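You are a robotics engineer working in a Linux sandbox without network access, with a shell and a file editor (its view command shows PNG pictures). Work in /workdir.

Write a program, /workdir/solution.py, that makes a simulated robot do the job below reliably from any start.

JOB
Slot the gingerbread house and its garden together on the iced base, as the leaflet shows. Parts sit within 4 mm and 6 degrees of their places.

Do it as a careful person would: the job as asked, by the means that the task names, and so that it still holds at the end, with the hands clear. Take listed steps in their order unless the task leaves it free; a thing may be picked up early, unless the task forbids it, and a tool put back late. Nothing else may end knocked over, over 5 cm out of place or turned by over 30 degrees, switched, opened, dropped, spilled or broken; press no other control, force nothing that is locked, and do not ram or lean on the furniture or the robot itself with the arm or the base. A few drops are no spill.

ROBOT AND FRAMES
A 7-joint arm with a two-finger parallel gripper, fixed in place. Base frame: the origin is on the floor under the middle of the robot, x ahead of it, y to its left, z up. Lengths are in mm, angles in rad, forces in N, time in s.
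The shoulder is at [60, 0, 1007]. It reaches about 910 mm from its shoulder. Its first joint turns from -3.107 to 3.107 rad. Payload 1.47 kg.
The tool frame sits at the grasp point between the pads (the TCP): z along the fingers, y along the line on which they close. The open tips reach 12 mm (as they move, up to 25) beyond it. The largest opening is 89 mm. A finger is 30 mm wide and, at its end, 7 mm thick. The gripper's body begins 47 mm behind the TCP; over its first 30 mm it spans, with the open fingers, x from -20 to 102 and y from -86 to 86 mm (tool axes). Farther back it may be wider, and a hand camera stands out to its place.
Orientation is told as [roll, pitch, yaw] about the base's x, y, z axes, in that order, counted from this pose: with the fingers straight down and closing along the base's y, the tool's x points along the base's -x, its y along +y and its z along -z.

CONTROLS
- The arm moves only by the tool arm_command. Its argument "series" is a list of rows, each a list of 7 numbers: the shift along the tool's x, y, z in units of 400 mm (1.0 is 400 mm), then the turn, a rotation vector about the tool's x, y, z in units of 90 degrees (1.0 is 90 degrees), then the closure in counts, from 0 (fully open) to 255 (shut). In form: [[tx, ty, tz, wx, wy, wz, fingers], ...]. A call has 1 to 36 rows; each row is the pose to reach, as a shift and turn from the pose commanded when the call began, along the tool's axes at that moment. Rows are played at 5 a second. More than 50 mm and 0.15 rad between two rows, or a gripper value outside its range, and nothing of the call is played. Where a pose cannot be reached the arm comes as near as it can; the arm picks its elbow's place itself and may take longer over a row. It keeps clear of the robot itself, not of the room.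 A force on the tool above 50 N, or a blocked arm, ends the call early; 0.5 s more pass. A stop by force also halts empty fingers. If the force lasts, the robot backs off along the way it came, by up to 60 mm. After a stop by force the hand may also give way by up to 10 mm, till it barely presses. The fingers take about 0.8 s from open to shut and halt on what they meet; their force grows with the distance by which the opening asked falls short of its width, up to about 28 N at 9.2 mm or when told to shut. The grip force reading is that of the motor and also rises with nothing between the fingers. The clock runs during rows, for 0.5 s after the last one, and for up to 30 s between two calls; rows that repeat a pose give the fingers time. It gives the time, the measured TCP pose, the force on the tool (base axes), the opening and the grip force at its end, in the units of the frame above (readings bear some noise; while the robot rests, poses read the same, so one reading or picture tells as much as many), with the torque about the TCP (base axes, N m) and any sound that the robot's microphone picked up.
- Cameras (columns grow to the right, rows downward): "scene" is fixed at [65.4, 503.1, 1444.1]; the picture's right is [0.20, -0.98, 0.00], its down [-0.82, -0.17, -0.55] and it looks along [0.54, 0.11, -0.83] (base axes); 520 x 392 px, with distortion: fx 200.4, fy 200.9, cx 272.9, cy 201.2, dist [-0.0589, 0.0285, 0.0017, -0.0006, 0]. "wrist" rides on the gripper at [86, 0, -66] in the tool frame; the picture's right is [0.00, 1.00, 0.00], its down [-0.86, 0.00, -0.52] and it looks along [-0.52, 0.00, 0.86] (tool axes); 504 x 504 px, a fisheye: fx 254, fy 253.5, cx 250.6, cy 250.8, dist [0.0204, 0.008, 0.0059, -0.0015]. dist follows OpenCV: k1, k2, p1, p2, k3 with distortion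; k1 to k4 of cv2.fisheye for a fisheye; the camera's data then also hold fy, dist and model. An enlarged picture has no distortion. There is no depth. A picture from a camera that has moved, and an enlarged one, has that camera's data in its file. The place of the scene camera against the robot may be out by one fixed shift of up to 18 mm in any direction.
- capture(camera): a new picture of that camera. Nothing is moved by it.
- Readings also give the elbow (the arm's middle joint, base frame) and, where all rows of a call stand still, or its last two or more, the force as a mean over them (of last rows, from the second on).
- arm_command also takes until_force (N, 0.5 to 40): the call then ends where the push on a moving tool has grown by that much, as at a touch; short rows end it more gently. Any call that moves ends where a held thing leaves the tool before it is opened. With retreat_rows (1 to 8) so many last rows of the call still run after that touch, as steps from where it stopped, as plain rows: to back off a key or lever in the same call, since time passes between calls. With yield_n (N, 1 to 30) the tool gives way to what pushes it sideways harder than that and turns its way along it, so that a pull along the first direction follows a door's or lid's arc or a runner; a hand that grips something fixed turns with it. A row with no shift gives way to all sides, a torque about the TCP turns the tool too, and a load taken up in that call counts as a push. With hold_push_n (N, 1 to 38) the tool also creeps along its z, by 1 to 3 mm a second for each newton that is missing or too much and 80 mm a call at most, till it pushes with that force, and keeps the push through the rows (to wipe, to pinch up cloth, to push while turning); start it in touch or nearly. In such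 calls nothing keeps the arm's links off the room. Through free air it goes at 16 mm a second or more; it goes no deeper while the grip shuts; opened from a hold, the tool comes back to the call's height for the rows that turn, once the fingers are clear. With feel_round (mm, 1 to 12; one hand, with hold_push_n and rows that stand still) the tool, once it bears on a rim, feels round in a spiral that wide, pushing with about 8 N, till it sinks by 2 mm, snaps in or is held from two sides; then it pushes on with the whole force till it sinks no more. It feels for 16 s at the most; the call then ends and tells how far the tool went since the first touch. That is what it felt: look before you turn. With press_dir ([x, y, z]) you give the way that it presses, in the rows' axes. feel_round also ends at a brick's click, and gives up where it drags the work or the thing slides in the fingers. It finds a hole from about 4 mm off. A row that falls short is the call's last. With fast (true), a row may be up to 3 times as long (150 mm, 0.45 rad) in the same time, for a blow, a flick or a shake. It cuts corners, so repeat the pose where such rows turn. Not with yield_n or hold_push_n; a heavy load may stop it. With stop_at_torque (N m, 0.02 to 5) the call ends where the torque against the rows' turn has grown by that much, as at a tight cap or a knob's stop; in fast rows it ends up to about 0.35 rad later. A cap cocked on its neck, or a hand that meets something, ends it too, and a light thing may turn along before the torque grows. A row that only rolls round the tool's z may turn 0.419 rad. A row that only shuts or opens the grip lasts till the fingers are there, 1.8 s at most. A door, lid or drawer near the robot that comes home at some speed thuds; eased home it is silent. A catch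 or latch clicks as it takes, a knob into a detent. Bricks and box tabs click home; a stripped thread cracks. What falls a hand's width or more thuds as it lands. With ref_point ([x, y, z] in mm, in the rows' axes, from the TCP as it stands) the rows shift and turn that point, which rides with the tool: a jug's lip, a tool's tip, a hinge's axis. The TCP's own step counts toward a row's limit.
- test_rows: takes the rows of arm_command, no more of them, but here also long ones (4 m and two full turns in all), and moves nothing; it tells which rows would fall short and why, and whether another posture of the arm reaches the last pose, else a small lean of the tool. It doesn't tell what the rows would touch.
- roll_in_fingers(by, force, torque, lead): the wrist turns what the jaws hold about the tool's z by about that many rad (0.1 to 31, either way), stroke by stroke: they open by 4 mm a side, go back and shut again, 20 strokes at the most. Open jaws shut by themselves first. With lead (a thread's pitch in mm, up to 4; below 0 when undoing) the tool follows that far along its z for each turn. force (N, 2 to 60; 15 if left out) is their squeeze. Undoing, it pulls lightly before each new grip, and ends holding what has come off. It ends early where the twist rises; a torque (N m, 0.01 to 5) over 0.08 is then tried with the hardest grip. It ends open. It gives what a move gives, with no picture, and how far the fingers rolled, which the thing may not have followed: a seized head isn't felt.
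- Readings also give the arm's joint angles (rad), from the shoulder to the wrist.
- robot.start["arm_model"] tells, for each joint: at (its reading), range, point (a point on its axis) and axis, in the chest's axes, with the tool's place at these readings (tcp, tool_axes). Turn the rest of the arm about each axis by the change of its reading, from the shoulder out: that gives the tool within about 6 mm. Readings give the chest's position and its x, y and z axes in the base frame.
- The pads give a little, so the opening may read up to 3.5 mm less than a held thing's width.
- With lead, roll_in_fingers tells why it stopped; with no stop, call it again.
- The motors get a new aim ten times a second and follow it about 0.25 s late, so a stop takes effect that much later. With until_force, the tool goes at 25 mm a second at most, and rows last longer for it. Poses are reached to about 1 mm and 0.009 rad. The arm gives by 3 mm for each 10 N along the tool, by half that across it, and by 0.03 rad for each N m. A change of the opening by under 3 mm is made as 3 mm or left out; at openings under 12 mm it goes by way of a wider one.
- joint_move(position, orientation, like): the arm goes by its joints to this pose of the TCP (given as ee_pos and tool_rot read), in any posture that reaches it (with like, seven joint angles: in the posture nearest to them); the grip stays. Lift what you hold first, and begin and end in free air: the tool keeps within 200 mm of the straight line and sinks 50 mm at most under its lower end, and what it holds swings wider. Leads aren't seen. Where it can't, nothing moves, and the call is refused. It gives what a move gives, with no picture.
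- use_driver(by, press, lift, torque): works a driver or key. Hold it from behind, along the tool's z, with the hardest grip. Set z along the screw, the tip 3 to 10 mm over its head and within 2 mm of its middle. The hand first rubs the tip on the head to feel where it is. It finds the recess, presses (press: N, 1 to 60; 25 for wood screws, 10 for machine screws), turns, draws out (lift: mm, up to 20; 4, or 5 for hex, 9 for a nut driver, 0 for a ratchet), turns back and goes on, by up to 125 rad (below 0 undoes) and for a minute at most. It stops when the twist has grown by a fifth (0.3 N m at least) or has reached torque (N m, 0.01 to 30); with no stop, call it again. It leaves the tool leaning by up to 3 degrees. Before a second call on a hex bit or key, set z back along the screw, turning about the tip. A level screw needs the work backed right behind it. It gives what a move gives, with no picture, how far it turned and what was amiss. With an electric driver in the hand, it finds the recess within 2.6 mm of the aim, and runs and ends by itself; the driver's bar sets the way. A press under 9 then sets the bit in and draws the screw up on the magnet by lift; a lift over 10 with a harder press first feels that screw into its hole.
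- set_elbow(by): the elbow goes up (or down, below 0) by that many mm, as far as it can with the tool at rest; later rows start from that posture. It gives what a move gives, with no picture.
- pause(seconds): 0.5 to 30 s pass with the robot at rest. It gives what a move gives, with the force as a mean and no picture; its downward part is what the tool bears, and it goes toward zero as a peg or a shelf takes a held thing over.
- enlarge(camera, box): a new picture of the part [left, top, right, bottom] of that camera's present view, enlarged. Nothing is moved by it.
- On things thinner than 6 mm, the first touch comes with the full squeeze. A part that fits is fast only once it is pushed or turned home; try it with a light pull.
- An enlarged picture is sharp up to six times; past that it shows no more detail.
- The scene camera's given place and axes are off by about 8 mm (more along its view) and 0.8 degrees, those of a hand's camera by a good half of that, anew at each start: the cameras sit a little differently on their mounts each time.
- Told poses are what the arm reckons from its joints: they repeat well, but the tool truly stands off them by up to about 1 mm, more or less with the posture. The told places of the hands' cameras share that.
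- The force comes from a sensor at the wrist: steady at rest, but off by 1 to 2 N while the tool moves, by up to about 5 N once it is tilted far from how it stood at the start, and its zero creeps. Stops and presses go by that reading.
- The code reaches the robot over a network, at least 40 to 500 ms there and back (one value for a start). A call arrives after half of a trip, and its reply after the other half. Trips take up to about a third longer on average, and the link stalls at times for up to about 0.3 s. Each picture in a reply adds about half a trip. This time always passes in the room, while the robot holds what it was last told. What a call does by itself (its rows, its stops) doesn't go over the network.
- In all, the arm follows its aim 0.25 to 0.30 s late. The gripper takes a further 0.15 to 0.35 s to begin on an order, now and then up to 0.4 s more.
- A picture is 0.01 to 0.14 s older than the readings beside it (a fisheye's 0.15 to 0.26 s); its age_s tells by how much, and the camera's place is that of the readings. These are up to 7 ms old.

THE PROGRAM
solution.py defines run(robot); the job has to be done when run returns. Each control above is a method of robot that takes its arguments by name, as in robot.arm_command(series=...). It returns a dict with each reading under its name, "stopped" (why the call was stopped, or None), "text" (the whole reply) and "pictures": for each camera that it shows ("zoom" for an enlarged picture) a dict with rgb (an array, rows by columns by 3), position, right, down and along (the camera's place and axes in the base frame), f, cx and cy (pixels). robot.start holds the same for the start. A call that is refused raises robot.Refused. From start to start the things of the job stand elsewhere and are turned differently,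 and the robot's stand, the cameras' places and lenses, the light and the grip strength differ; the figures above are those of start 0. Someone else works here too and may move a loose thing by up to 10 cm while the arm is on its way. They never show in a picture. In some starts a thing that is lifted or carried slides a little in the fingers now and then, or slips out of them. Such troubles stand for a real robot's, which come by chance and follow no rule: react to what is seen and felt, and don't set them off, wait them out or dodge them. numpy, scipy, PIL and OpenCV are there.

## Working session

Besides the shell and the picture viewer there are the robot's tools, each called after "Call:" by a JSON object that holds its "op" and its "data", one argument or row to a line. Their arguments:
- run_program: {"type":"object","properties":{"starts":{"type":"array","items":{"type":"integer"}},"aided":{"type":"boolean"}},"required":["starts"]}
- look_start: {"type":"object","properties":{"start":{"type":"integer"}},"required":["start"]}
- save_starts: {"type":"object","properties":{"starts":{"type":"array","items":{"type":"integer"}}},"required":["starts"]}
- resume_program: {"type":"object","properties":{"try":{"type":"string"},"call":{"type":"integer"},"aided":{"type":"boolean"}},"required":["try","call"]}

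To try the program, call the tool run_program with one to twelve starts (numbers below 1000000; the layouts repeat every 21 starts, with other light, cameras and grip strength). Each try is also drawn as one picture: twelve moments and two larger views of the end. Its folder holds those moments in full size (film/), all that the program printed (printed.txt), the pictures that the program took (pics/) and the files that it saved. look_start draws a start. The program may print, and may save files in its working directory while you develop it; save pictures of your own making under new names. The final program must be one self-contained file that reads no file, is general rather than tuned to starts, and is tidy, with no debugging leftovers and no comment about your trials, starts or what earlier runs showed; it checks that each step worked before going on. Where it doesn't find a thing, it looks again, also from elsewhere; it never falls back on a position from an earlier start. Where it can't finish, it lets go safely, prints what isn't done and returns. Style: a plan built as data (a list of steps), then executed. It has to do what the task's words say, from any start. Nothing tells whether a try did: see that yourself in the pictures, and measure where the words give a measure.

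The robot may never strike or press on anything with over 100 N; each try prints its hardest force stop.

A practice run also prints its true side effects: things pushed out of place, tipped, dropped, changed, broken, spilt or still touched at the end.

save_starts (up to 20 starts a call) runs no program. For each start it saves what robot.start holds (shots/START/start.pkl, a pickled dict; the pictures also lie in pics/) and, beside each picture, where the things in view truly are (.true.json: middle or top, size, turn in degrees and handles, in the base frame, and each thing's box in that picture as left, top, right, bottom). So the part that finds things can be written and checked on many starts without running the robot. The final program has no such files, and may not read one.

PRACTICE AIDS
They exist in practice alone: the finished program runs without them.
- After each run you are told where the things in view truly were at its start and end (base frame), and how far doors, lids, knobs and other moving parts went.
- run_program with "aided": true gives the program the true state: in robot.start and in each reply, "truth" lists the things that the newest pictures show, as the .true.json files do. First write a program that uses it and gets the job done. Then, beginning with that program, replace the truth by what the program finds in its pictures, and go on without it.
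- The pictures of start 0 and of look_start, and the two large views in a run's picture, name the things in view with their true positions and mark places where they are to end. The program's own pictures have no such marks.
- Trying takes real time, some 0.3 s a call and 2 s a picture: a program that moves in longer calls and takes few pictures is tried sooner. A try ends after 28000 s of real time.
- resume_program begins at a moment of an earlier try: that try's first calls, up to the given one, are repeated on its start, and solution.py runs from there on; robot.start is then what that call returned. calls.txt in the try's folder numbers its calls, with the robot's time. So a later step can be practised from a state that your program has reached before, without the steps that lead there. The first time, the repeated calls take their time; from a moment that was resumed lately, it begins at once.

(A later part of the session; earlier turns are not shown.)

```bash
cd /workdir && cat src/45_search.py src/50_arm.py
```

```text
# ---------------------------------------------------------------------------------------------
# Finding things from afar by their colours
# ---------------------------------------------------------------------------------------------

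TABLE_HEIGHT = 740.0
CELL = 4.0
MAP = np.stack(np.meshgrid(np.arange(-350, 1150, CELL), np.arange(-900, 1100, CELL), indexing="ij"), -1)


def plane(height):
    return np.concatenate([MAP, np.full(MAP.shape[:2] + (1,), height)], -1)


def marks(colour, weight, points, height=0.0, frame=np.eye(4)):
    """Points of a thing, counted from the table, that should show a colour (or not, by the weight)."""
    points = np.array(points, float)
    if points.shape[1] == 2:
        points = np.c_[points, np.zeros(len(points))]
    return [(colour, weight / len(points), point) for point in carry(shift(z=height) @ frame, points)]


def both_sides(points):
    return list(points) + [(-point[0], *point[1:]) for point in points if point[0]]


BASE_BLANKS = both_sides([(0, 40), (20, 25), (20, 55), (80, 20), (80, 70), (115, 15), (65, -30), (65, -60),
                          (20, -80), (0, 97), (120, -68)]) + [(112, 70)]
BASE_MARKS = (marks(INK, 1.6, both_sides([(45, y) for y in (-8, 20, 40, 60, 88)] + [(0, 0), (25, 0), (0, 80), (25, 80)]
                                         + [(x, -94) for x in (52, 78, 104)] + [(102, -35), (92, -35), (102, -45)]
                                         + [(0, -32 - 21 * k) for k in range(4)]) + [(-112, 70)], BOARD)
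              + marks(INK, -1.6, BASE_BLANKS, BOARD) + marks(WHITE, 0.3, BASE_BLANKS, BOARD))
RACK_MARKS = (marks(BROWN, 0.3, both_sides([(x, y, 60) for x in (40, 66, 92) for y in (0, -60)]), 0)
              + marks(BROWN, 0.15, both_sides([(x, -180, 35) for x in (45, 66, 87)]))
              + marks(DARK_GREEN, 0.3, [(x + dx, -120, 35) for x in (-100, -34) for dx in (-10, 10)])
              + marks(LIGHT_GREEN, 0.3, [(x + dx, -120, 35) for x in (100, 34) for dx in (-10, 10)])
              + marks(WHITE, 0.1, both_sides([(0, -180), (60, -240), (115, -240), (120, -200)]), BOARD))
TRAY_MARKS = (marks(MINT, 0.6, both_sides([(125, y) for y in (70, 0, -80, -150, -205)] + [(0, 70), (0, 0), (60, -205)]),
                    BOARD)
              + marks(MINT, -0.6, both_sides([(150, y) for y in (60, -70, -200)] + [(90, 98), (90, -234)]), BOARD)
              + marks(MINT, -0.4, both_sides(list(product((30, 98), (-48, 0, 48)))), BOARD)
              + marks(BROWN, 0.4, both_sides(list(product((64,), (-54, -24, 24, 54)))), BOARD + THICK))
LEAFLET_BLANKS = [(-100, 65), (-95, 35), (25, 65), (55, 45), (185, 50), (185, 20), (175, 285), (-165, 248), (190, 240),
                  (125, 235), (-105, 145), (-50, 145), (30, 20)]
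LEAFLET_MARKS = (marks(INK, 1.6, [(x, 287) for x in range(-185, 100, 40)]
                       + [(-78, 232), (0, 228), (83, 232), (181, 205), (-152, 145), (-78, 112), (7, 145), (88, 145),
                          (173, 150), (-155, 55), (-30, 68), (-35, 55), (108, 62), (132, 62)], frame=LEANING)
                 + marks(INK, -1.6, LEAFLET_BLANKS, frame=LEANING) + marks(WHITE, 0.3, LEAFLET_BLANKS, frame=LEANING))


def colour_map(view, colour, height, ink_width):
    """How much each cell of a level plane shows a colour, and whether it is in view."""
    places = view.project(plane(height))
    pixels = view.sample(places)
    if colour == INK:
        brightness = pixels.min(-1)
        paper = cv2.morphologyEx(brightness, cv2.MORPH_CLOSE, np.ones((int(ink_width / CELL),) * 2))
        like = (1 - brightness / (paper + 0.02)) * ramp(paper, 0.35, 0.55)
    else:
        like = likeness(colour, pixels)
    seen = view.shows(places) & (view.sample(places, view.cover([view.hand], 2)) == 0)
    return np.float32([like * seen, seen])


def vote(views, pattern, table, ink_width=24.0, blur=3.0):
    """The spot on the table where a pattern of marks fits the views best, and how well."""
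    maps, rim, best = {}, 85, (-np.inf, None)
    for colour, z in {(colour, round(point[2] / 10) * 10) for colour, _, point in pattern}:
        like, seen = sum(colour_map(view, colour, table + z, ink_width) for view in views)
        maps[colour, z] = np.pad(cv2.GaussianBlur(like / np.maximum(seen, 1), None, blur / CELL), rim)
    rows, columns = MAP.shape[:2]
    for yaw in np.arange(0, 360, 3) * DEG:
        score = np.zeros((rows, columns), np.float32)
        cells = np.round(carry(turn(Z, yaw), [point for _, _, point in pattern])[:, :2] / CELL).astype(int) + rim
        for (colour, weight, point), (i, j) in zip(pattern, cells):
            score += np.float32(weight) * maps[colour, round(point[2] / 10) * 10][i:i + rows, j:j + columns]
        if score.max() > best[0]:
            best = score.max(), spot(*MAP[np.unravel_index(score.argmax(), score.shape)], table, yaw)
    return best


def corners_and_curves(view, hidden, height):
    """How much each cell of a level plane shows edges that run in several directions, and whether it is in view."""
    places = view.project(plane(height))
    seen = cv2.erode(np.uint8(view.shows(places, 8) & (view.sample(places, hidden) == 0)), np.ones((3, 3)))
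    slopes = np.array(np.gradient(np.log(view.sample(places) + 0.15), axis=(0, 1)))
    along, across = slopes * (seen / np.maximum(np.sqrt((slopes ** 2).sum((0, 3))) / 0.35, 1))[..., None]
    a, b, c, seen = (cv2.GaussianBlur(np.float32(image), None, 14 / CELL) for image in
                     ((along * along).sum(2), (along * across).sum(2), (across * across).sum(2), seen))
    return np.array([np.sqrt(np.maximum((a + c) / 2 - np.hypot((a - c) / 2, b), 0)), seen])


class Sheet:
    """The part of a view round a point, as seen square on, in which a shape's outline is sought."""

    SPAN, SIZE = 46, 82

    def __init__(self, view, shape, near):
        sight = unit(near - view.pose[:3, 3])
        right = unit(np.cross(sight, view.pose[:3, 1]))
        self.view, self.shape, self.cell = view, shape, max(shape.radius, 42) / 30
        self.frame = pose(np.c_[right, np.cross(sight, right), sight], near)
        steps = np.arange(-self.SIZE, self.SIZE + 1) * self.cell
        places = view.project(carry(self.frame, np.stack(np.meshgrid(steps, steps, [0], indexing="ij"), -1)[:, :, 0]))
        seen = view.shows(places, 4) & (view.sample(places, view.cover([view.hand], 2)) == 0)
        pixels = view.sample(places, cv2.GaussianBlur(view.pixels, None, 1.5))
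        self.colours = {colour: np.float32(likeness(colour, pixels) * seen) for colour in set(shape.edges.colours)}
        slopes = np.array(np.gradient(np.log(pixels + 0.1), axis=(0, 1)))
        strength, self.borders = np.sqrt((slopes ** 2).sum((0, 3))) + 1e-6, []
        for direction in circle(1, count=16)[:8]:
            square = np.linalg.norm(np.tensordot(direction, slopes, 1), axis=2) / strength
            border = np.float32(ramp(strength, 0.03, 0.3) * square ** 6 * seen)
            self.borders.append(border - cv2.blur(border, (9, 9)))

    def scores(self, T):
        """How well the shape, turned as T, matches with its middle at each cell."""
        edges, R = self.shape.edges, self.frame[:3, :3].T @ T[:3, :3]
        across = np.cross(edges.tangents, R[2])
        rim = np.flatnonzero(((edges.left @ R[2]) * (edges.right @ R[2]) < 0) & (np.linalg.norm(across, axis=1) > 0.25))
        rim = rim[np.linspace(0, len(rim) - 1, 70).astype(int)]
        outward = unit(across[rim] * np.sign((across * (edges.left + edges.right))[rim].sum(1))[:, None])
        rays = (edges.points[rim] + 0.8 * outward)[:, None] - np.arange(3, 50, 4)[:, None] * R[2]
        shown = self.shape.distance(rays, 1).min(1) > 0
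        rim, outward = rim[shown], (outward[shown] @ R.T)[:, :2]
        points = ((edges.points[rim] - self.shape.centre) @ R.T)[:, :2] / self.cell + self.SIZE - self.SPAN
        sectors, width = np.round(bearing(outward.T) / np.pi * 8).astype(int) % 8, 2 * self.SPAN + 1
        score = np.zeros((width, width), np.float32)
        for (i, j), (k, m), sector, colour in zip(np.round(points).astype(int), np.round(points - 1.5 * outward).astype(int),
                                                  sectors, edges.colours[rim]):
            score += (0.3 + self.borders[sector][i:i + width, j:j + width]) * (
                0.3 + self.colours[colour][k:k + width, m:m + width])
        return score / (len(rim) + 5)

    def cells(self, points):
        """The cells at which the points are seen, and whether they lie on the sheet."""
        eye, points = (carry(inverse(self.frame), p) for p in (self.view.pose[:3, 3], points))
        cells = np.round(points[:, :2] * (eye[2] / (eye[2] - points[:, 2:])) / self.cell).astype(int)
        return tuple(cells.clip(-self.SPAN, self.SPAN).T + self.SPAN), (np.abs(cells) <= self.SPAN).all(1)


def likely_poses(views, shape, turns, near, floor, rises, count):
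    """The poses of a shape near a point, at some rises over the floor, that best match the views."""
    sheets, found = [Sheet(view, shape, near) for view in views], []
    steps = np.arange(-Sheet.SPAN, Sheet.SPAN + 1) * sheets[0].cell
    grid = np.stack(np.meshgrid(near[0] + steps, near[1] + steps, floor + np.array(rises)), -1).reshape(-1, 3)
    for T in turns:
        middles, score = grid - Z * carry(T, shape.points - shape.centre)[:, 2].min(), 0
        for sheet in sheets:
            cells, inside = sheet.cells(middles)
            score += sheet.scores(T)[cells] * inside
        found.append((score.max(), pose(T[:3, :3], middles[score.argmax()]) @ shift(*-shape.centre)))
    best = []
    for _, T in sorted(found, key=lambda pair: -pair[0]):
        outline = carry(T, shape.points[::10])
        if all(shape.distance(carry(inverse(other), outline), 10).max() > 0.15 * shape.radius for other in best):
            best.append(T)
            if len(best) == count:
                break
    return best


def grey_gains(pixels):
    """The gains that make the bright, pale ones among these pixels grey."""
    pixels = pixels.reshape(-1, 3).astype(float)
    pale = pixels[(pixels.max(1) < 250) & (np.ptp(pixels, axis=1) < 0.3 * pixels.max(1))]
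    if len(pale) < 20:
        return np.ones(3)
    bright = pale[pale.sum(1) >= np.percentile(pale.sum(1), 70)]
    colour = np.median(bright / bright.mean(1, keepdims=True), axis=0)
    return colour.mean() / colour


# ---------------------------------------------------------------------------------------------
# The arm
# ---------------------------------------------------------------------------------------------

FINGERS_DOWN = pose(np.diag([-1.0, 1.0, -1.0]))


class Trouble(Exception):
    """A step didn't go as planned."""


class Kinematics:
    """Forward and inverse kinematics, for many postures at once."""

    def __init__(self, start):
        model = start["arm_model"]
        chest = pose(np.array(start["chest axes"]).T, start["chest position"])
        self.zero = np.array(model["at"])
        self.low, self.high = np.array(model["range"]).T + [[0.15], [-0.15]]
        self.low[0], self.high[0] = -2.3, 2.3
        self.points = carry(chest, model["point"])
        self.axes = unit(np.array(model["axis"]) @ chest[:3, :3].T)
        self.tool = pose(Rotation.from_matrix(chest[:3, :3] @ np.array(model["tool_axes"]).T).as_matrix(),
                         carry(chest, model["tcp"]))

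    def forward(self, joints):
        turns = Rotation.from_rotvec((self.axes * (joints - self.zero)[..., None]).reshape(-1, 3))
        turns = turns.as_matrix().reshape(-1, 7, 3, 3)
        R, t = np.tile(np.eye(3), (len(joints), 1, 1)), np.zeros((len(joints), 3))
        points, axes = [], []
        for k in range(7):
            points.append(R @ self.points[k] + t)
            axes.append(R @ self.axes[k])
            R = R @ turns[:, k]
            t = points[-1] - R @ self.points[k]
        return R @ self.tool[:3, 3] + t, R @ self.tool[:3, :3], np.stack(points, 1), np.stack(axes, 1)

    def solve(self, poses, joints):
        """Postures for the poses, found from the given ones, and by how much each misses."""
        for k in range(30):
            tcp, axes_of_tool, points, axes = self.forward(joints)
            turns = Rotation.from_matrix(poses[:, :3, :3] @ axes_of_tool.transpose(0, 2, 1)).as_rotvec()
            error = np.concatenate([poses[:, :3, 3] - tcp, 200 * turns], 1)
            miss = np.linalg.norm(error, axis=1)
            loose = ((joints > self.low) & (joints < self.high)) | (k % 4 == 0)
            J = np.concatenate([np.cross(axes, tcp[:, None] - points), 200 * axes], 2)
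            J *= (loose * (1, 1, 0.3, 1, 1, 1, 1))[..., None]
            damped = J.transpose(0, 2, 1) @ J + (20 + 5 * miss)[:, None, None] * np.eye(6)
            step = (J @ np.linalg.solve(damped, error[..., None]))[..., 0] * (1, 1, 0.3, 1, 1, 1, 1)
            step *= np.minimum(1, 0.6 / (np.abs(step).max(1, keepdims=True) + 1e-9))
            joints = np.clip(joints + step, self.low, self.high)
        return joints, miss

    def outward(self, point):
        return unit((point - self.points[1]) * (1, 1, 0))

    def swivel(self, joints):
        """How far the elbow is swung away from its highest place."""
        shoulder, elbow, wrist = self.forward(joints[None])[2][0, 1::2]
        upright, arm = (unit(np.cross(wrist - shoulder, v)) for v in (Z, elbow - shoulder))
        return np.arccos(np.clip(upright @ arm, -1, 1))

    def stretch(self, poses):
        """How far the wrist has to be from the shoulder, at least, for each pose."""
        wrist = carry(inverse(self.tool), self.points[5])
        shoulder = ((self.points[1] - poses[..., :3, 3])[..., None, :] @ poses[..., :3, :3])[..., 0, :]
        return np.hypot(np.linalg.norm(shoulder[..., :2], axis=-1) - np.hypot(*wrist[:2]), shoulder[..., 2] - wrist[2])

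    def strain(self, poses):
        """What it costs to reach that far: infinite where out of reach."""
        stretch = self.stretch(poses)
        return np.where(stretch < 642, 4 * ramp(stretch, 610, 645) ** 2, np.inf)

    def postures(self, poses):
        """The elbow-up posture for each pose, and how awkward it is: infinite where out of reach."""
        poses = np.reshape(poses, (-1, 4, 4))
        seeds = np.tile([0, 0.3, 0, 1.6, 0, 1.2, 0], (len(poses), 3, 1))
        seeds[..., 0] = bearing(self.outward(poses[:, :3, 3]).T)[:, None]
        seeds[..., 6] = (-2.1, 0, 2.1)
        joints, miss = self.solve(poses.repeat(3, 0), seeds.reshape(-1, 7))
        awkward = (2 * ramp(np.abs(joints[:, 6]), 2.5, 2.9) + 3 * ramp(-joints[:, 5], -0.6, -0.2)
                   + 2 * ramp(np.abs(joints[:, 4]), 1.0, 2.0) + joints[:, 2] ** 2)
        awkward = np.where(miss < 2, awkward, np.inf).reshape(-1, 3) + self.strain(poses)[:, None]
        return joints.reshape(-1, 3, 7)[np.arange(len(poses)), awkward.argmin(1)], awkward.min(1)


def tool_turn(yaw, lean=0.0, towards=0.0):
    """The tool with its camera side to the bearing yaw and its fingers leaning towards another."""
    return turn((np.sin(towards), -np.cos(towards), 0), lean) @ turn(Z, yaw + np.pi) @ FINGERS_DOWN


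def yaw_and_lean(T):
    """Splits the tool's turn into a yaw and a lean that follows it, as a rotation vector."""
    lean = unit(np.cross(-Z, T[:3, 2])) * np.arccos(np.clip(-T[2, 2], -1, 1))
    return bearing((turn(lean, -1) @ T)[:3, 0]), lean


def steps_through(poses, step, swing):
    """The poses after the first, filled in and thinned out to even steps of at most that size."""
    moves = np.array([between(A, B) for A, B in zip(poses, poses[1:])])
    sizes = np.maximum(np.linalg.norm(moves[:, :3], axis=1) / step, np.linalg.norm(moves[:, 3:], axis=1) / swing)
    ends = np.cumsum(sizes + 1e-9)
    steps = []
    for along in np.linspace(0, ends[-1], int(np.ceil(ends[-1])) + 1)[1:]:
        k = min(np.searchsorted(ends, along), len(ends) - 1)
        steps.append(poses[k] @ twist(moves[k] * (1 - (ends[k] - along) / (sizes[k] + 1e-9))))
    return steps


class Arm:
    """Commands the robot and keeps its latest readings.

    Rows count from the pose last commanded, about which the readings scatter. That pose, the aim,
    is reckoned from the rows sent and from the mean of the readings since the last long move.
    """

    def __init__(self, robot):
        self.robot, self.kinematics, self.tool = robot, Kinematics(robot.start), Frame(np.eye(4))
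        self.take(robot.start)
        self.closure = self.counts(self.opening)

    @property
    def pose(self):
        return self.tool.local

    def take(self, reply, aim=None):
        angles, position = reply["tool_rot"], reply["ee_pos"]
        self.tool.local = pose(Rotation.from_euler("xyz", angles).as_matrix(), position) @ FINGERS_DOWN
        self.joints, self.opening = np.array(reply["joint angles"]), reply["gripper_width"]
        self.stopped, self.holds = reply.get("stopped"), reply["grip_force"] > 1 and self.opening > 3
        if aim is None or self.stopped or apart(aim, self.aim)[0] > 20 or apart(aim, self.pose)[0] > 2:
            self.aim, self.readings = self.pose, 1
        else:
            self.readings = min(self.readings + 1, 4)
            self.aim = aim @ twist(between(aim, self.pose) / self.readings)

    @staticmethod
    def counts(opening):
        return int(np.interp(opening, [0, 22.4, 30, 47.3, 88.8], [255, 190, 170, 120, 0]))

    def send(self, poses, **options):
        """One call with a row for each pose. Tells whether nothing stopped it."""
        scale = np.r_[[400] * 3, [np.pi / 2] * 3]
        rows = [(between(self.aim, T) / scale).tolist() + [self.closure] for T in poses]
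        self.take(self.robot.arm_command(series=rows, **options), poses[-1])
        return not self.stopped

    def follow(self, poses, step=36.0, swing=0.12, **options):
        """Goes through the poses and comes to rest. Tells whether it got to the last one."""
        poses = list(poses)
        while poses:
            poses = steps_through([self.aim] + poses, step, swing)
            far = [apart(self.aim, T)[1] > 2.6 or apart(self.aim, T)[0] > 395 for T in poses[:34]] + [True]
            rows, poses = poses[:far.index(True)], poses[far.index(True):]
            if not self.send(rows + rows[-1:] * (0 if poses else 2), **options):
                return False
            if apart(self.pose, rows[-1])[0] > 8:
                return False
        return True

    def settle(self, T, away):
        """Goes to a pose close by. The arm ignores tiny steps, so it comes to it from a little way off."""
        aside = shift(*(2.5 * away)) @ T @ turn(T[:3, :3].T @ away, 1.25 * DEG)
        return self.send(steps_through([self.aim, aside], 8, 0.05) + [aside, T, T, T])

    def fingers(self, opening):
        self.closure = self.counts(opening)
        aim, readings = self.aim, self.readings
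        if self.send([aim]):
            self.aim, self.readings = aim, readings

    def raise_elbow(self):
        try:
            self.take(self.robot.set_elbow(by=300))
        except self.robot.Refused:
            pass

    def jump(self, T, joints):
        """Goes to the pose by the joints. Tells whether it got there."""
        angles = Rotation.from_matrix((T @ FINGERS_DOWN)[:3, :3]).as_euler("xyz")
        try:
            self.take(self.robot.joint_move(position=T[:3, 3].tolist(), orientation=angles.tolist(),
                                            like=joints.tolist()))
        except self.robot.Refused:
            return False
        return apart(self.pose, T)[0] < 5

    def sweep(self, start, goal, windings):
        """Poses round the robot from the start to the goal, with whole turns added to the tool's yaw."""
        centre = self.kinematics.points[1] * (1, 1, 0)
        ends = []
        for T in (start, goal):
            x, y, z = T[:3, 3] - centre
            yaw, lean = yaw_and_lean(T)
            ends.append([np.hypot(x, y), np.arctan2(y, x), z, yaw, *lean])
        ends[1][3] = ends[0][3] + wrap(ends[1][3] - ends[0][3]) + 2 * np.pi * windings
        return [spot(*(centre + (radius * np.cos(angle), radius * np.sin(angle), z))) @ turn(lean, 1) @ tool_turn(yaw)
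                for radius, angle, z, yaw, *lean in np.linspace(*ends, 25)]

    def windings(self, goal, joints):
        """The whole turns to add to the tool's yaw, so that the wrist ends as in that posture."""
        tcp, axes, _, _ = self.kinematics.forward(np.linspace(self.joints, joints, 30))
        yaws = np.unwrap([yaw_and_lean(pose(R, p))[0] for R, p in zip(axes, tcp)])
        return round((yaws[-1] - yaws[0] - wrap(yaw_and_lean(goal)[0] - yaw_and_lean(self.pose)[0])) / (2 * np.pi))
```

```bash
cd /workdir && cat src/60_plan.py src/65_grips.py
```

```text
# ---------------------------------------------------------------------------------------------
# The plan
# ---------------------------------------------------------------------------------------------

# A pinch: the point between the pads, the line on which they close, the width, and what it costs.
Pinch = namedtuple("Pinch", "point axis width cost")
Step = namedtuple("Step", "kind label place entry board stock")

AS_IS = (np.eye(4),)
EITHER_WAY = (np.eye(4), turn(Z, np.pi))
FIRMLY = 8.0


class Kind:
    """What is alike in the parts of one kind.

    Gingerbread dents, so the fingers are told to close only by the squeeze past a part's width.
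    The wobble is by how many degrees a part can turn about its own axes where it stands.
    """

    def __init__(self, shape, symmetries, pinches, squeeze=4.6, wobble=(4, 0.05, 2)):
        self.shape, self.symmetries, self.pinches, self.squeeze = shape, symmetries, pinches, squeeze
        self.play, self.hard = freedom((2, 2, 0.05), wobble), squeeze == FIRMLY


class Part(Body):
    """A part of the kit, with the step that puts it in its place."""

    def __init__(self, step, local, parent=None):
        super().__init__(step.label, step.kind.shape, local, parent)
        self.kind, self.step = step.kind, step

    def error(self, base):
        """How far the part's middle is from its place, and by what angle it is turned from it."""
        middle = shift(*self.shape.centre)
        return min((apart(base.pose @ self.step.place @ T @ middle, self.pose @ middle) for T in self.kind.symmetries),
                   key=lambda error: error[1])


class Hold(Frame):
    """Where a part is pinched: y across the pads, and z towards what is up at the part's goal."""

    def __init__(self, tool, part, transfer):
        up = unit((transfer.goal @ transfer.grip)[2, :3] * (1, 0, 1))
        super().__init__(pose(np.c_[np.cross(Y, up), Y, up], Z * (fingertip(transfer.width) - 10)), tool)
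        self.first, self.width, self.flat = self.local, transfer.width, transfer.width < THICK + 1
        part.local, part.parent = inverse(transfer.grip @ self.local), self

    def play(self, slid):
        """How far the part may be off in the fingers. The pads keep a flat one parallel."""
        aside = 0.15 if self.flat else 2
        return freedom((1.5, 0.4, 4 if slid else 0.02), (aside, 2 if slid or not self.flat else 0.02, aside))

    def likeliest(self):
        return self.first @ twist(between(self.first, self.local) * ((1, 0, 1, 0, 1, 0) if self.flat else 1))


def by_faces(shape, width=THICK, pitch=5):
    """Pinches across the faces of a flat part."""
    points = np.array(list(product(np.arange(-60, 61, pitch), [0], np.arange(2, 108, 3))), float)
    return [Pinch(point, Y, width, 0) for point in points[shape.distance(points, 9) < 8]]


def round_about(heights, width, angles=range(0, 180, 15), cost=0):
    """Pinches across the z axis of a round part."""
    return [Pinch(Z * z, turn(Z, angle * DEG)[:3, 0], width, cost) for z in heights for angle in angles]


WALLS = Kind(WALL, EITHER_WAY, by_faces(WALL))
DOORS = Kind(DOOR, EITHER_WAY, by_faces(DOOR), FIRMLY)
GABLES = Kind(GABLE, EITHER_WAY, by_faces(GABLE))
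SNOWMEN = Kind(SNOWMAN, AS_IS, round_about([38], 22.6, range(-30, 31, 15)) + round_about([16.5], 30), FIRMLY, 0.3)
ROOFS = Kind(ROOF, EITHER_WAY, round_about([13], 18, [0]), 2.4, (0.05, 0.05, 4))
CHIMNEYS = Kind(CHIMNEY, EITHER_WAY, round_about([30], 31.2, [0]) + round_about([30], 27.2, [90]), 3, (0.05, 0.05, 4))
DARK_TREES = Kind(DARK_TREE, EITHER_WAY, by_faces(DARK_TREE))
LIGHT_TREES = Kind(LIGHT_TREE, EITHER_WAY, by_faces(LIGHT_TREE))
CANES = Kind(CANE, AS_IS, by_faces(CANE, 8), FIRMLY, (3, 3, 10))
FENCES = Kind(FENCE, EITHER_WAY, by_faces(FENCE))


def in_slot(x, y, degrees=0):
    return spot(x, y, -DEPTH, degrees * DEG)


def in_stock(x, y):
    return shift(x, y, -STOCK_DEPTH)


def on_slope(side):
    return shift(35.6 * side, 40, 79.55 - DEPTH) @ turn(Y, SLOPE * side)


# The leaflet's steps. Places are in the base's frame, the stock is where the kit holds the part,
# and the entry is how far over its place a part first meets what takes it.
PLAN = [
    Step(WALLS, "left side wall", in_slot(-45, 40, 90), DEPTH, "rack", in_stock(66, -60)),
    Step(WALLS, "right side wall", in_slot(45, 40, 90), DEPTH, "rack", in_stock(-66, -60)),
    Step(DOORS, "door", in_slot(0, -12), DEPTH, "rack", in_stock(0, -235)),
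    Step(GABLES, "back gable", in_slot(0, 80), 62, "rack", in_stock(66, 0)),
    Step(GABLES, "front gable", in_slot(0, 0), 62, "rack", in_stock(-66, 0)),
    Step(SNOWMEN, "snowman", in_slot(-112, 70), DEPTH, None, None),
    Step(ROOFS, "left roof panel", on_slope(-1), 10, "tray", shift(-64)),
    Step(ROOFS, "right roof panel", on_slope(1), 10, "tray", shift(64)),
    Step(CHIMNEYS, "chimney", shift(0, 40, 103.7 - DEPTH), 6, "tray", shift(0, -177)),
    Step(DARK_TREES, "left dark tree half", in_slot(-102, -35), DEPTH, "rack", in_stock(-34, -120)),
    Step(DARK_TREES, "right dark tree half", in_slot(102, -35), DEPTH, "rack", in_stock(-100, -120)),
    Step(LIGHT_TREES, "left light tree half", in_slot(-102, -35, 90), 66, "rack", in_stock(34, -120)),
    Step(LIGHT_TREES, "right light tree half", in_slot(102, -35, 90), 66, "rack", in_stock(100, -120)),
    Step(CANES, "left candy cane", in_slot(-34, -58, 180), DEPTH, "tray", in_stock(-95.5, -113)),
    Step(CANES, "right candy cane", in_slot(34, -58), DEPTH, "tray", in_stock(-35.5, -113)),
    Step(FENCES, "left fence", in_slot(-78, -94), DEPTH, "rack", in_stock(66, -180)),
    Step(FENCES, "right fence", in_slot(78, -94), DEPTH, "rack", in_stock(-66, -180)),
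]


# ---------------------------------------------------------------------------------------------
# Choosing a grip
# ---------------------------------------------------------------------------------------------

# A transfer: the tool's pose on the part, the part's width there, and where the part is to go.
Transfer = namedtuple("Transfer", "grip width goal cost")

STANDOFF = 45.0


def gap_for(width):
    """The opening with which the fingers pass a part of that width."""
    return int(min(89, width + 10))


def grip_costs(shape, poses, width):
    """How poorly the pads hold a shape from each of the tool's poses: infinite where they can't."""
    pads = np.array(list(product(np.arange(-13.5, 14, 3), (-0.5, 0.5), np.arange(-37, 0, 3))))
    points = pads * (1, width, 1) + Z * fingertip(width)
    touched = carry_many(poses, points)
    gaps = shape.distance(touched)
    touch = (gaps < 1.0) * ramp(-pads[:, 2], -1, 12)
    area = 9 * np.minimum(touch[:, pads[:, 1] < 0].sum(1), touch[:, pads[:, 1] > 0].sum(1))
    share = touch / (touch.sum(1, keepdims=True) + 1e-9)
    lever = np.abs((share * touched[..., 0]).sum(1) - shape.points[:, 0].mean())
    part = carry_many(np.linalg.inv(poses), shape.points[::8])
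    unfit = (hand(gap_for(width))[1].distance(part).min(1) < 1) | (gaps.min(1) < -0.6) | (area < 12)
    return (2 * np.log(900 / np.clip(area, 1, 900)) + lever / 20 + np.abs(share @ points[:, 0]) / 15
            + 1.5 * ramp(-part[..., 0].mean(1), 0, 15) + np.where(unfit, np.inf, 0))


@lru_cache(maxsize=None)
def grips_of(kind):
    """Every way to hold a part: the tool's poses in the part's frame, the widths and the costs."""
    rolls, found = np.array([turn(Y, angle * DEG) for angle in range(0, 360, 10)]), []
    for point, axis, width, cost in kind.pinches:
        bites = [(0, 12)] if width < 10 else list(product((-10, -5, 0, 5, 10), (2, 5, 8, 12, 16, 20)))
        across = unit(np.cross(axis, -Z if abs(axis[2]) < 0.9 else X))
        poses = np.concatenate([pose(np.c_[side * across, side * axis, np.cross(across, axis)], point) @ rolls
                                @ shift(-offset, 0, bite - fingertip(width)) for side in (1, -1) for offset, bite in bites])
        costs = cost + grip_costs(kind.shape, poses, width)
        found.append([column[costs < np.inf] for column in (poses, np.full(len(poses), float(width)), costs)])
    return [np.concatenate(column) for column in zip(*found)]


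def lean_of(poses):
    return np.arccos(np.clip(-poses[..., 2, 2], -1, 1))


def leaning(poses):
    """What it costs to lean the hand so."""
    return np.where(lean_of(poses) < 66 * DEG, (lean_of(poses) / (32 * DEG)) ** 2, np.inf)


def crowding(room):
    """What it costs to pass things with so little room."""
    return np.where(room < 1.5, np.inf, 3 * ramp(-room, -6, -1.5) ** 2)


def stubbing(poses, opening, bodies):
    """Infinite where a fingertip would be in one of the bodies."""
    corners = np.array(list(product((-15, 0, 15), (-1, 1), (0, -10)))) * (1, opening / 2 + 4, 1)
    tips = carry_many(poses, corners + Z * fingertip(opening))
    middle, stubbed = tips.mean((0, 1)), np.zeros(len(poses), bool)
    for body in bodies:
        if body.shape.distance(carry(inverse(body.pose), [middle]), 200)[0] < 200:
            stubbed |= body.shape.distance(carry(inverse(body.pose), tips), 1.5).min(1) < 1.5
    return np.where(stubbed, np.inf, 0)


def choose_transfer(kinematics, part, goals, entry, scenery):
    """The best grip that takes the part from where it is to one of the goals, or None."""
    grips, widths, own_costs = grips_of(part.kind)
    others, alone = [body for body in scenery if body is not part], [Body("", part.shape, np.eye(4))]
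    best = Transfer(None, None, None, np.inf)
    for goal, width in product(goals, np.unique(widths)):
        opening = gap_for(width)
        fingers = hand(opening)[1]
        ends = (part.pose, goal)
        raised = (shift(z=25) @ part.pose, goal @ shift(z=entry + 8))
        quick = [lambda g: sum(leaning(T @ g) for T in ends),
                 lambda g: sum(np.maximum(kinematics.strain(T @ g), kinematics.strain(U @ g))
                               for T, U in zip(ends, raised)),
                 lambda g: stubbing(ends[0] @ g, opening, others),
                 lambda g: stubbing(ends[1] @ g, opening, others)]
        thorough = [lambda g: crowding(3 * clearance(fingers, g, alone, 2))]
        thorough += [lambda g, T=T: crowding(clearance(fingers, T @ g, others, 6)) for T in ends]
        thorough += [lambda g, T=T: kinematics.postures(T @ g)[1] - kinematics.strain(T @ g) for T in ends]
        thorough += [lambda g, T=T, back=back: crowding(2 * clearance(fingers, T @ g @ shift(z=-back), others, 3))
                     for T in ends for back in (STANDOFF / 2, STANDOFF)]
        costs = own_costs.copy()

        def sift(rest, checks):
            for check in checks:
                if len(rest):
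                    costs[rest] += check(grips[rest])
                    rest = rest[costs[rest] < best.cost]
            return rest[np.argsort(costs[rest])]

        hopeful = sift(np.flatnonzero(widths == width), quick)[:1500]
        for batch in np.array_split(hopeful, len(hopeful) // 25 + 1):
            for k in sift(batch[costs[batch] < best.cost], thorough)[:1]:
                best = Transfer(grips[k], width, goal, costs[k])
    return best if best.cost < np.inf else None
```

```bash
cd /workdir && cat src/70_scene.py
```

```text
# ---------------------------------------------------------------------------------------------
# Looking, and getting about
# ---------------------------------------------------------------------------------------------

class Eyes:
    """Takes the pictures."""

    def __init__(self, robot, arm):
        self.robot, self.arm, self.wide = robot, arm, robot.start["pictures"]
        self.told_mount = inverse(arm.pose) @ told_pose(self.wide["wrist"])
        self.cameras = {"wrist": Camera(self.told_mount), "scene": Camera(np.eye(4))}
        for name, camera in self.cameras.items():
            camera.gains = grey_gains(self.wide[name]["rgb"])

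    def view(self, name, picture):
        carrier = Frame(self.arm.pose if name == "wrist" else told_pose(picture))
        shape = hand(round(self.arm.opening))[name == "scene"]
        return View(picture, self.cameras[name], carrier, Body("hand", shape, self.arm.pose))

    def look(self, name, points=None):
        """A view from that camera, enlarged round the points where they are in sight."""
        wide = self.view(name, self.wide[name])
        places = np.zeros((0, 2)) if points is None else wide.project(points)
        places = places[wide.shows(places, 0)]
        if len(places):
            size = int(np.clip(np.ptp(places, axis=0).max(), 84, 300))
            corner = np.clip((places.min(0) + places.max(0) - size) / 2, 0, (wide.width - size, wide.height - size))
            left, top = corner.astype(int).tolist()
            picture = self.robot.enlarge(camera=name, box=[left, top, left + size, top + size])["pictures"]["zoom"]
        else:
            picture = self.robot.capture(camera=name)["pictures"][name]
        if name == "wrist":
            self.arm.tool.local = told_pose(picture) @ inverse(self.told_mount)
        return self.view(name, picture)


def around(body, margin):
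    """The corners of a box round the body."""
    return carry(body.pose, list(product(*zip(body.shape.low - margin, body.shape.high + margin))))


def side_in_sight(part, lenses, bodies):
    """How much of a part's side can be seen from each of the lenses' places."""
    points = carry(part.pose, part.shape.points[::len(part.shape.points) // 24 + 1])
    sights = unit(lenses[:, None] - points)
    rays = points[:, None] + sights[:, :, None] * np.arange(5, 125, 5)[:, None]
    size = part.shape.high - part.shape.low
    seen = np.abs(sights @ part.pose[:3, :2]) @ unit(size[1::-1])
    for body in bodies:
        if body is not part and body.shape.distance(carry(inverse(body.pose), points), 90).min() < 90:
            seen *= body.shape.distance(carry(inverse(body.pose), rays), 1).min(-1) > 0
    return seen.mean(1)


class Mover:
    """Takes the hand, and what it holds, from place to place without touching anything."""

    ROOM = 16.0
    LENS = np.array([86.0, 0.0, -66.0])
    UNSEEN = (Body("loose things", TABLE, shift(z=TABLE_HEIGHT + 52)),)

    def __init__(self, arm, bodies):
        self.arm, self.kinematics, self.bodies = arm, arm.kinematics, bodies

    def room(self, poses, cap=ROOM, also=()):
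        arm, poses = self.arm, np.reshape(poses, (-1, 4, 4))
        others = [body for body in self.bodies if not body.rides_on(arm.tool)] + list(also)
        moving = [(hand(round(arm.opening))[1], np.eye(4))]
        moving += [(body.shape, inverse(arm.pose) @ body.pose) for body in self.bodies if body.rides_on(arm.tool)]
        return np.min([clearance(shape, poses @ T, others, cap) for shape, T in moving], 0)

    def passable(self, poses, room):
        steps = np.array(steps_through(poses, 12, 0.08))
        return self.kinematics.strain(steps).max() < np.inf and self.room(steps, room + 0.1).min() >= room

    def ways_out(self, T):
        """Poses in free air to which a straight move leads from the pose, with their distances."""
        room = min(6, self.room(T)[0]) - 1
        for lift, pull in product((0, 35, 70, 110, 160, 230), (0, 60, 140)):
            way = shift(*(lift * Z - pull * self.kinematics.outward(T[:3, 3]))) @ T
            if self.kinematics.strain(way) < np.inf and self.room(way, also=self.UNSEEN)[0] >= self.ROOM:
                if lift + pull == 0 or self.kinematics.stretch(T) > 640 or self.passable([T, way], room):
                    yield lift + 1.5 * pull, way

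    def route(self, goal):
        arm = self.arm
        (posture,), (awkward,) = self.kinematics.postures(goal)
        if awkward == np.inf:
            raise Trouble("a pose is out of reach")
        windings, (distance, angle) = arm.windings(goal, posture), apart(arm.pose, goal)
        if distance < 130 and angle < 0.5 and not windings:
            if self.passable([arm.pose, goal], min(6, *self.room([arm.pose, goal])) - 1.5):
                return [goal]
        pairs = product(self.ways_out(arm.pose), self.ways_out(goal))
        for (_, out), (_, back) in sorted(pairs, key=lambda pair: pair[0][0] + pair[1][0]):
            sweep = arm.sweep(out, back, windings)
            if self.passable(sweep, self.ROOM - 1):
                return sweep + [goal]
        raise Trouble("no way is free")

    def travel(self, goal):
        for _ in range(2):
            if self.kinematics.swivel(self.arm.joints) > 0.35:
                self.arm.raise_elbow()
            if self.arm.follow(self.route(goal)):
                return
            if self.arm.stopped:
                break
        raise Trouble("the arm didn't get through")

    def vantages(self, point, distances, part=None):
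        """Goes to one pose after another from which the hand camera sees the point, each from a new side.

        With a part, it prefers poses that show the part's side.
        """
        outward, used = bearing(self.kinematics.outward(point)), []
        leans = [(0, 0), (40, 0), (55, 0)] + [(25, towards) for towards in range(0, 360, 60)]
        turns = np.array([tool_turn(outward + yaw * DEG, lean * DEG, outward + towards * DEG)
                          for yaw in range(-140, 141, 35) for lean, towards in leans])
        sights = unit([(-0.18, 0, 1)] + ([(-0.3, -0.8, 1), (-0.3, 0.8, 1)] if part else []))

        def angles(A, B):
            return np.arccos(np.clip((np.einsum("kij,ij->k", A[:, :3, :3], B[:3, :3]) - 1) / 2, -1, 1))

        for distance in distances:
            poses = np.concatenate([shift(*point) @ turns @ shift(*-self.LENS - distance * sight) for sight in sights])
            lenses = carry_many(poses, self.LENS[None])[:, 0]
            costs = self.kinematics.postures(poses)[1] + 0.5 * leaning(poses) + 0.3 * angles(poses, self.arm.pose)
            for T, lens in used:
                costs += 2 * ramp(-angles(poses, T), -1.6, 0) + 3 * ramp(unit(lenses - point) @ unit(lens - point), 0.8, 1)
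            if part:
                costs -= 7 * side_in_sight(part, lenses, self.bodies)
            costs[self.room(poses, 30) < 30] = np.inf
            for k in np.argsort(costs)[:min(6, np.isfinite(costs).sum())]:
                try:
                    self.travel(poses[k])
                except Trouble:
                    continue
                used.append((poses[k], lenses[k]))
                yield
                break

    def overview(self, heading, lean):
        """Goes high up, to look over the table in that direction."""
        shoulder = self.kinematics.points[1] * (1, 1, 0)
        T = shift(*shoulder) @ turn(Z, heading) @ shift(330 + 160 * lean, 0, TABLE_HEIGHT + 370) @ tool_turn(0, lean)
        if self.arm.pose[2, 3] < TABLE_HEIGHT + 340:
            with suppress(Trouble):
                return self.travel(T)
        if not self.arm.jump(T, self.kinematics.postures(T)[0][0]):
            self.travel(T)


# ---------------------------------------------------------------------------------------------
# Keeping track of where things are
# ---------------------------------------------------------------------------------------------

BOARDS = {"base": (BASE, BASE_MARKS), "rack": (RACK, RACK_MARKS), "tray": (TRAY, TRAY_MARKS)}
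ON_TABLE = freedom((5, 5, 0.03), (0.03, 0.03, 1.5))
UNDER_HAND = freedom((5, 5, 1), (0.15, 0.15, 1.5))


class Scene:
    """Finds the things on the table and measures them."""

    def __init__(self, eyes, mover):
        self.eyes, self.mover, self.bodies = eyes, mover, mover.bodies
        self.table = Body("table", TABLE, shift(z=TABLE_HEIGHT))
        self.boards = {name: Body(name, shape, np.eye(4)) for name, (shape, _) in BOARDS.items()}
        self.base, self.leaflet = self.boards["base"], Body("leaflet", LEAFLET, np.eye(4))
        self.parts = [Part(step, step.stock, self.boards[step.board]) if step.board else Part(step, np.eye(4))
                      for step in PLAN]
        self.bodies.append(self.table)

    def load(self, board):
        return [board] + [part for part in self.parts if part.parent is board]

    def know(self, *bodies):
        self.bodies += [body for body in bodies if body not in self.bodies]

    def forget(self, body):
        self.bodies[:] = [other for other in self.bodies if other is not body]

    def fit(self, views, bodies, free, reach, priors=None):
        """A fit in which boards lie level on the table, and the fixed camera may be a little off."""
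        level = {board: spot(*board.position[:2], self.table.position[2] + BOARD, bearing(board.pose[:, 0]))
                 for board in self.boards.values() if board in free}
        fixed = self.eyes.cameras["scene"]
        if any(view.camera is fixed for view in views):
            free = {fixed: freedom(1.5, 0.02)} | free
        return Fit(views, bodies, free, self.bodies, reach, level | (priors or {}))

    def look_over(self, turns, lean=25):
        """Wide views of the table from high up, round the direction of the base."""
        heading, views = bearing(self.mover.kinematics.outward(self.base.position)), []
        for angle in turns:
            with suppress(Trouble):
                self.mover.overview(heading + angle * DEG, lean * DEG)
            views.append(self.eyes.look("wrist"))
        return views

    def survey(self):
        """Finds the boards and the leaflet, and calibrates both cameras on them."""
        eyes, height = self.eyes, self.table.position[2]
        first = [eyes.view(name, picture) for name, picture in eyes.wide.items()]
        self.base.local = max((vote([view], BASE_MARKS, height) for view in first), key=lambda found: found[0])[1]
        views = self.look_over((0,), 50) + self.look_over((40, 0, -40))
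        self.guess_boards(views)
        self.leaflet.local = vote(views, LEAFLET_MARKS, height, 100, 6)[1]
        if clearance(LEAFLET, self.leaflet.pose, self.boards.values(), 5)[0] > -5:
            self.know(self.leaflet)
        for board in self.boards.values():
            self.find_board(board, self.calibrate if board is self.base else self.measure_board)
        self.calibrate_fixed_camera()
        return views

    def guess_boards(self, views):
        for name, board in self.boards.items():
            board.local = vote(views, BOARDS[name][1], self.table.position[2])[1] @ shift(z=BOARD)
            self.know(*self.load(board))

    def find_board(self, board, measure):
        """Measures a board where it should be; if it isn't there, looks for it, farther round each time."""
        for turns in ((0, 40, -40), (80, 20, -20, -80), (120, 60, -60, -120)):
            if measure(board):
                return
            views = self.look_over(turns)
            board.local = vote(views, BOARDS[board.name][1], self.table.position[2])[1] @ shift(z=BOARD)
        if not measure(board):
            raise Trouble(f"the {board.name} isn't to be seen")

    def calibrate(self, base):
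        """Measures the base from several sides, and with it the hand camera's mount and colour cast."""
        camera, views, fit = self.eyes.cameras["wrist"], [], None
        for _ in self.mover.vantages(base.position, (320, 220, 220, 220)):
            views.append(self.eyes.look("wrist", around(base, 10)))
            if len(views) == 1:
                self.balance(views[0])
                if self.fit(views, [base], {base: freedom(10, (0.5, 0.5, 3))}, 14).support(base)[1] < 0.5:
                    return False
        if len(views) > 2:
            fit = self.fit(views, [base], {base: freedom(10, (0.05, 0.05, 3)), camera: freedom(5, 0.6)}, 10,
                           {camera: self.eyes.told_mount})
            self.table.local = shift(z=base.position[2] - BOARD)
        return fit is not None and fit.support(base)[1] > 0.6

    def balance(self, view):
        """Sets a camera's gains so that the icing on the base is white."""
        cells = np.array(list(product(range(-120, 121, 4), range(-100, 101, 4), [0])))
        places = view.project(carry(self.base.pose, cells))
        columns, rows = places[view.shows(places)].astype(int).T
        if len(rows) > 200:
            view.camera.gains = grey_gains(view.picture["rgb"][rows, columns])
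            view.balance()

    def calibrate_fixed_camera(self):
        camera = self.eyes.cameras["scene"]
        views = [self.eyes.look("scene", around(board, 25)) for board in self.boards.values()]
        self.balance(views[0])
        for view in views:
            view.balance()
        seen, guessed = vote(views[:1], BASE_MARKS, self.table.position[2])
        offset = self.base.position - guessed[:3, 3] - BOARD * Z
        if seen > 0.5 and np.linalg.norm(offset) < 50:
            camera.local = shift(*(offset @ views[0].pose[:3, :3]))
        bodies = [body for board in self.boards.values() for body in self.load(board)]
        self.fit(views, bodies, {camera: freedom(15, 1)}, 14, {camera: np.eye(4)})

    def measure_board(self, board):
        """Measures a board and what stands on it from above. Tells whether it is there."""
        for _ in self.mover.vantages(carry(board.pose, board.shape.centre), (320, 260)):
            view = self.eyes.look("wrist", around(board, 20))
            fit = self.fit([view], self.load(board), {board: freedom((10, 10, 1.5), (0.15, 0.15, 3))}, 16)
            if np.divide(*np.sum([(found, found / (share + 1e-9)) for found, share in
                                  map(fit.support, self.load(board))], 0) + (0, 1)) > 0.5:
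                return True
        return False

    def measure(self, part, reach):
        """Measures a part where it should be, with its board. Tells whether it is there."""
        board, view = part.parent, self.eyes.look("wrist", around(part, 30))
        if board:
            fit = self.fit([view], self.load(board), {part: part.kind.play, board: ON_TABLE}, reach)
        else:
            part.put(part.pose, Frame(shift(*part.position)))
            fit = self.fit([view], [part], {part.parent: ON_TABLE}, reach)
        found = fit.finds(part)
        if not found:
            fit.undo()
        part.put(part.pose, board)
        return found

    def measure_held(self, part, least_slip=None):
        """Measures how the part lies in the fingers and how the base lies under it. Tells whether the base is there.

        The hand camera judges heights poorly. So the part is taken to sit as deep in the fingers as it
        did, unless both cameras together show that it has slid by more than least_slip.
        """
        goal, hold = Body("", part.shape, self.base.pose @ part.step.place), part.parent
        near = [body for body in self.load(self.base)[1:] if np.linalg.norm(body.position - goal.position) < 110]
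        view = self.eyes.look("wrist", np.r_[around(part, 8), around(goal, 20)])

        def fitted(views, slid, reach):
            free = {self.base: UNDER_HAND, hold: hold.play(slid)} | {body: freedom(0.5, 0.3) for body in near}
            return self.fit(views, [self.base, part] + near, free, reach, {hold: hold.likeliest()})

        if least_slip:
            fit = fitted([view, self.eyes.look("scene", around(goal, 70))], True, 8)
            slip = between(fit.before[hold], hold.local)
            if not fit.finds(part) or max(abs(slip[2]), 90 * abs(slip[4])) < least_slip:
                hold.local = fit.before[hold]
        fit = fitted([view], False, 5)
        return any(fit.finds(body) for body in [self.base] + near)

    def examine(self, part, from_here=False):
        """Measures a part from two sides. Tells whether it is about where it should be."""
        points, board = around(part, 25), part.parent
        views = [self.eyes.look("wrist", points)] if from_here else []
        for _ in self.mover.vantages(points.mean(0), [200] * (2 - len(views)), part):
            views.append(self.eyes.look("wrist", points))
        free = {part: freedom(2, 4)}
        if board:
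            free |= {board: ON_TABLE} | {view.carrier: freedom(0.5, 0.12) for view in views}
        fit = self.fit(views, self.load(board) if board else [part], free, 6)
        if not fit.finds(part):
            fit.undo()
            return False
        if part.kind is SNOWMEN:
            self.find_nose(part, views)
        return True

    def find(self, part, views=()):
        """Finds a part that is on no board, going by what stands out in wide views."""
        self.forget(part)
        tried = []
        for turns in ((0, 40, -40), (20, -20, -65, 65), (0, 45, 90, -45, -90)):
            for point in self.hunches(part, views or self.look_over(turns))[:4]:
                if sum(np.linalg.norm(point - other) < 30 for other in tried) < 2:
                    tried.append(point)
                    if self.identify(part, point):
                        return self.know(part)
            views = ()
        raise Trouble(f"the {part.name} isn't to be seen")

    def hunches(self, part, views):
        """Points within reach where the views show something unknown, the likeliest first."""
        known = [body for body in self.bodies if body is not self.table]
        cells = plane(self.table.position[2] + 28)
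        busy, seen = sum(corners_and_curves(view, view.cover(known + [view.hand], 4) | view.cover(
            [body for body in known if body is self.leaflet], 20), cells[0, 0, 2]) for view in views)
        reach = np.linalg.norm((cells - self.mover.kinematics.points[1])[..., :2], axis=-1)
        score = busy / (seen + 1) * (reach > 250) * (reach < 950)
        for body in known:
            if body.parent is None:
                margin = 28 if body is self.leaflet else 8
                score *= body.shape.distance(carry(inverse(body.pose), cells - 18 * Z), 30) > margin
        peaks = (score == maximum_filter(score, 19)) & (score > 0.03)
        return cells[peaks][np.argsort(-score[peaks])]

    def identify(self, part, point):
        """Looks closely whether the part is near the point, and measures how it lies."""
        shape, views, table = part.shape, [], self.table.position[2]
        box = point + 2 * shape.radius * np.array(list(product((-1, 1), (-1, 1), (-0.5, 0.5))))
        for _ in self.mover.vantages(point, (220, 220)):
            views.append(self.eyes.look("wrist", box))
        if not views:
            return False
        rests = [np.eye(4)] + [turn(Z, yaw * DEG) @ turn(X, 98 * DEG) for yaw in range(0, 360, 10)]
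        best = (0, None)
        for T in likely_poses(views, shape, rests, point, table, [0], 8):
            part.put(T)
            share = Fit(views, [part], {part: freedom(6, (8, 8, 1))}, self.bodies + [part], 3).support(part)[1]
            best = max(best, (share, part.pose), key=lambda result: result[0])
        if best[0] > 0.6:
            part.put(best[1])
            self.find_nose(part, views)
        return best[0] > 0.6

    def find_nose(self, snowman, views):
        """Turns the snowman about his axis to where the views show his nose. Tells whether they do."""
        angles, nose = np.arange(0, 360, 1.5) * DEG, np.array([(0, -y, 38) for y in (12.2, 13.2, 14.2)])
        points = carry_many(snowman.pose @ np.array([turn(Z, angle) for angle in angles]), nose)
        score = np.zeros(len(angles))
        for view in views:
            depth, _ = view.trace(points[:, 1], [Body("", Shape(*SNOWMAN.solids[:-1]), snowman.pose)])
            clear = depth > np.linalg.norm(points[:, 1] - view.pose[:3, 3], axis=1)
            score += clear * likeness(ORANGE, view.sample(view.project(points))).mean(1)
        score = gaussian_filter1d(score, 2.5, mode="wrap")
        if score.max() > 0.25:
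            snowman.local = snowman.local @ turn(Z, angles[score.argmax()])
        return score.max() > 0.25
```

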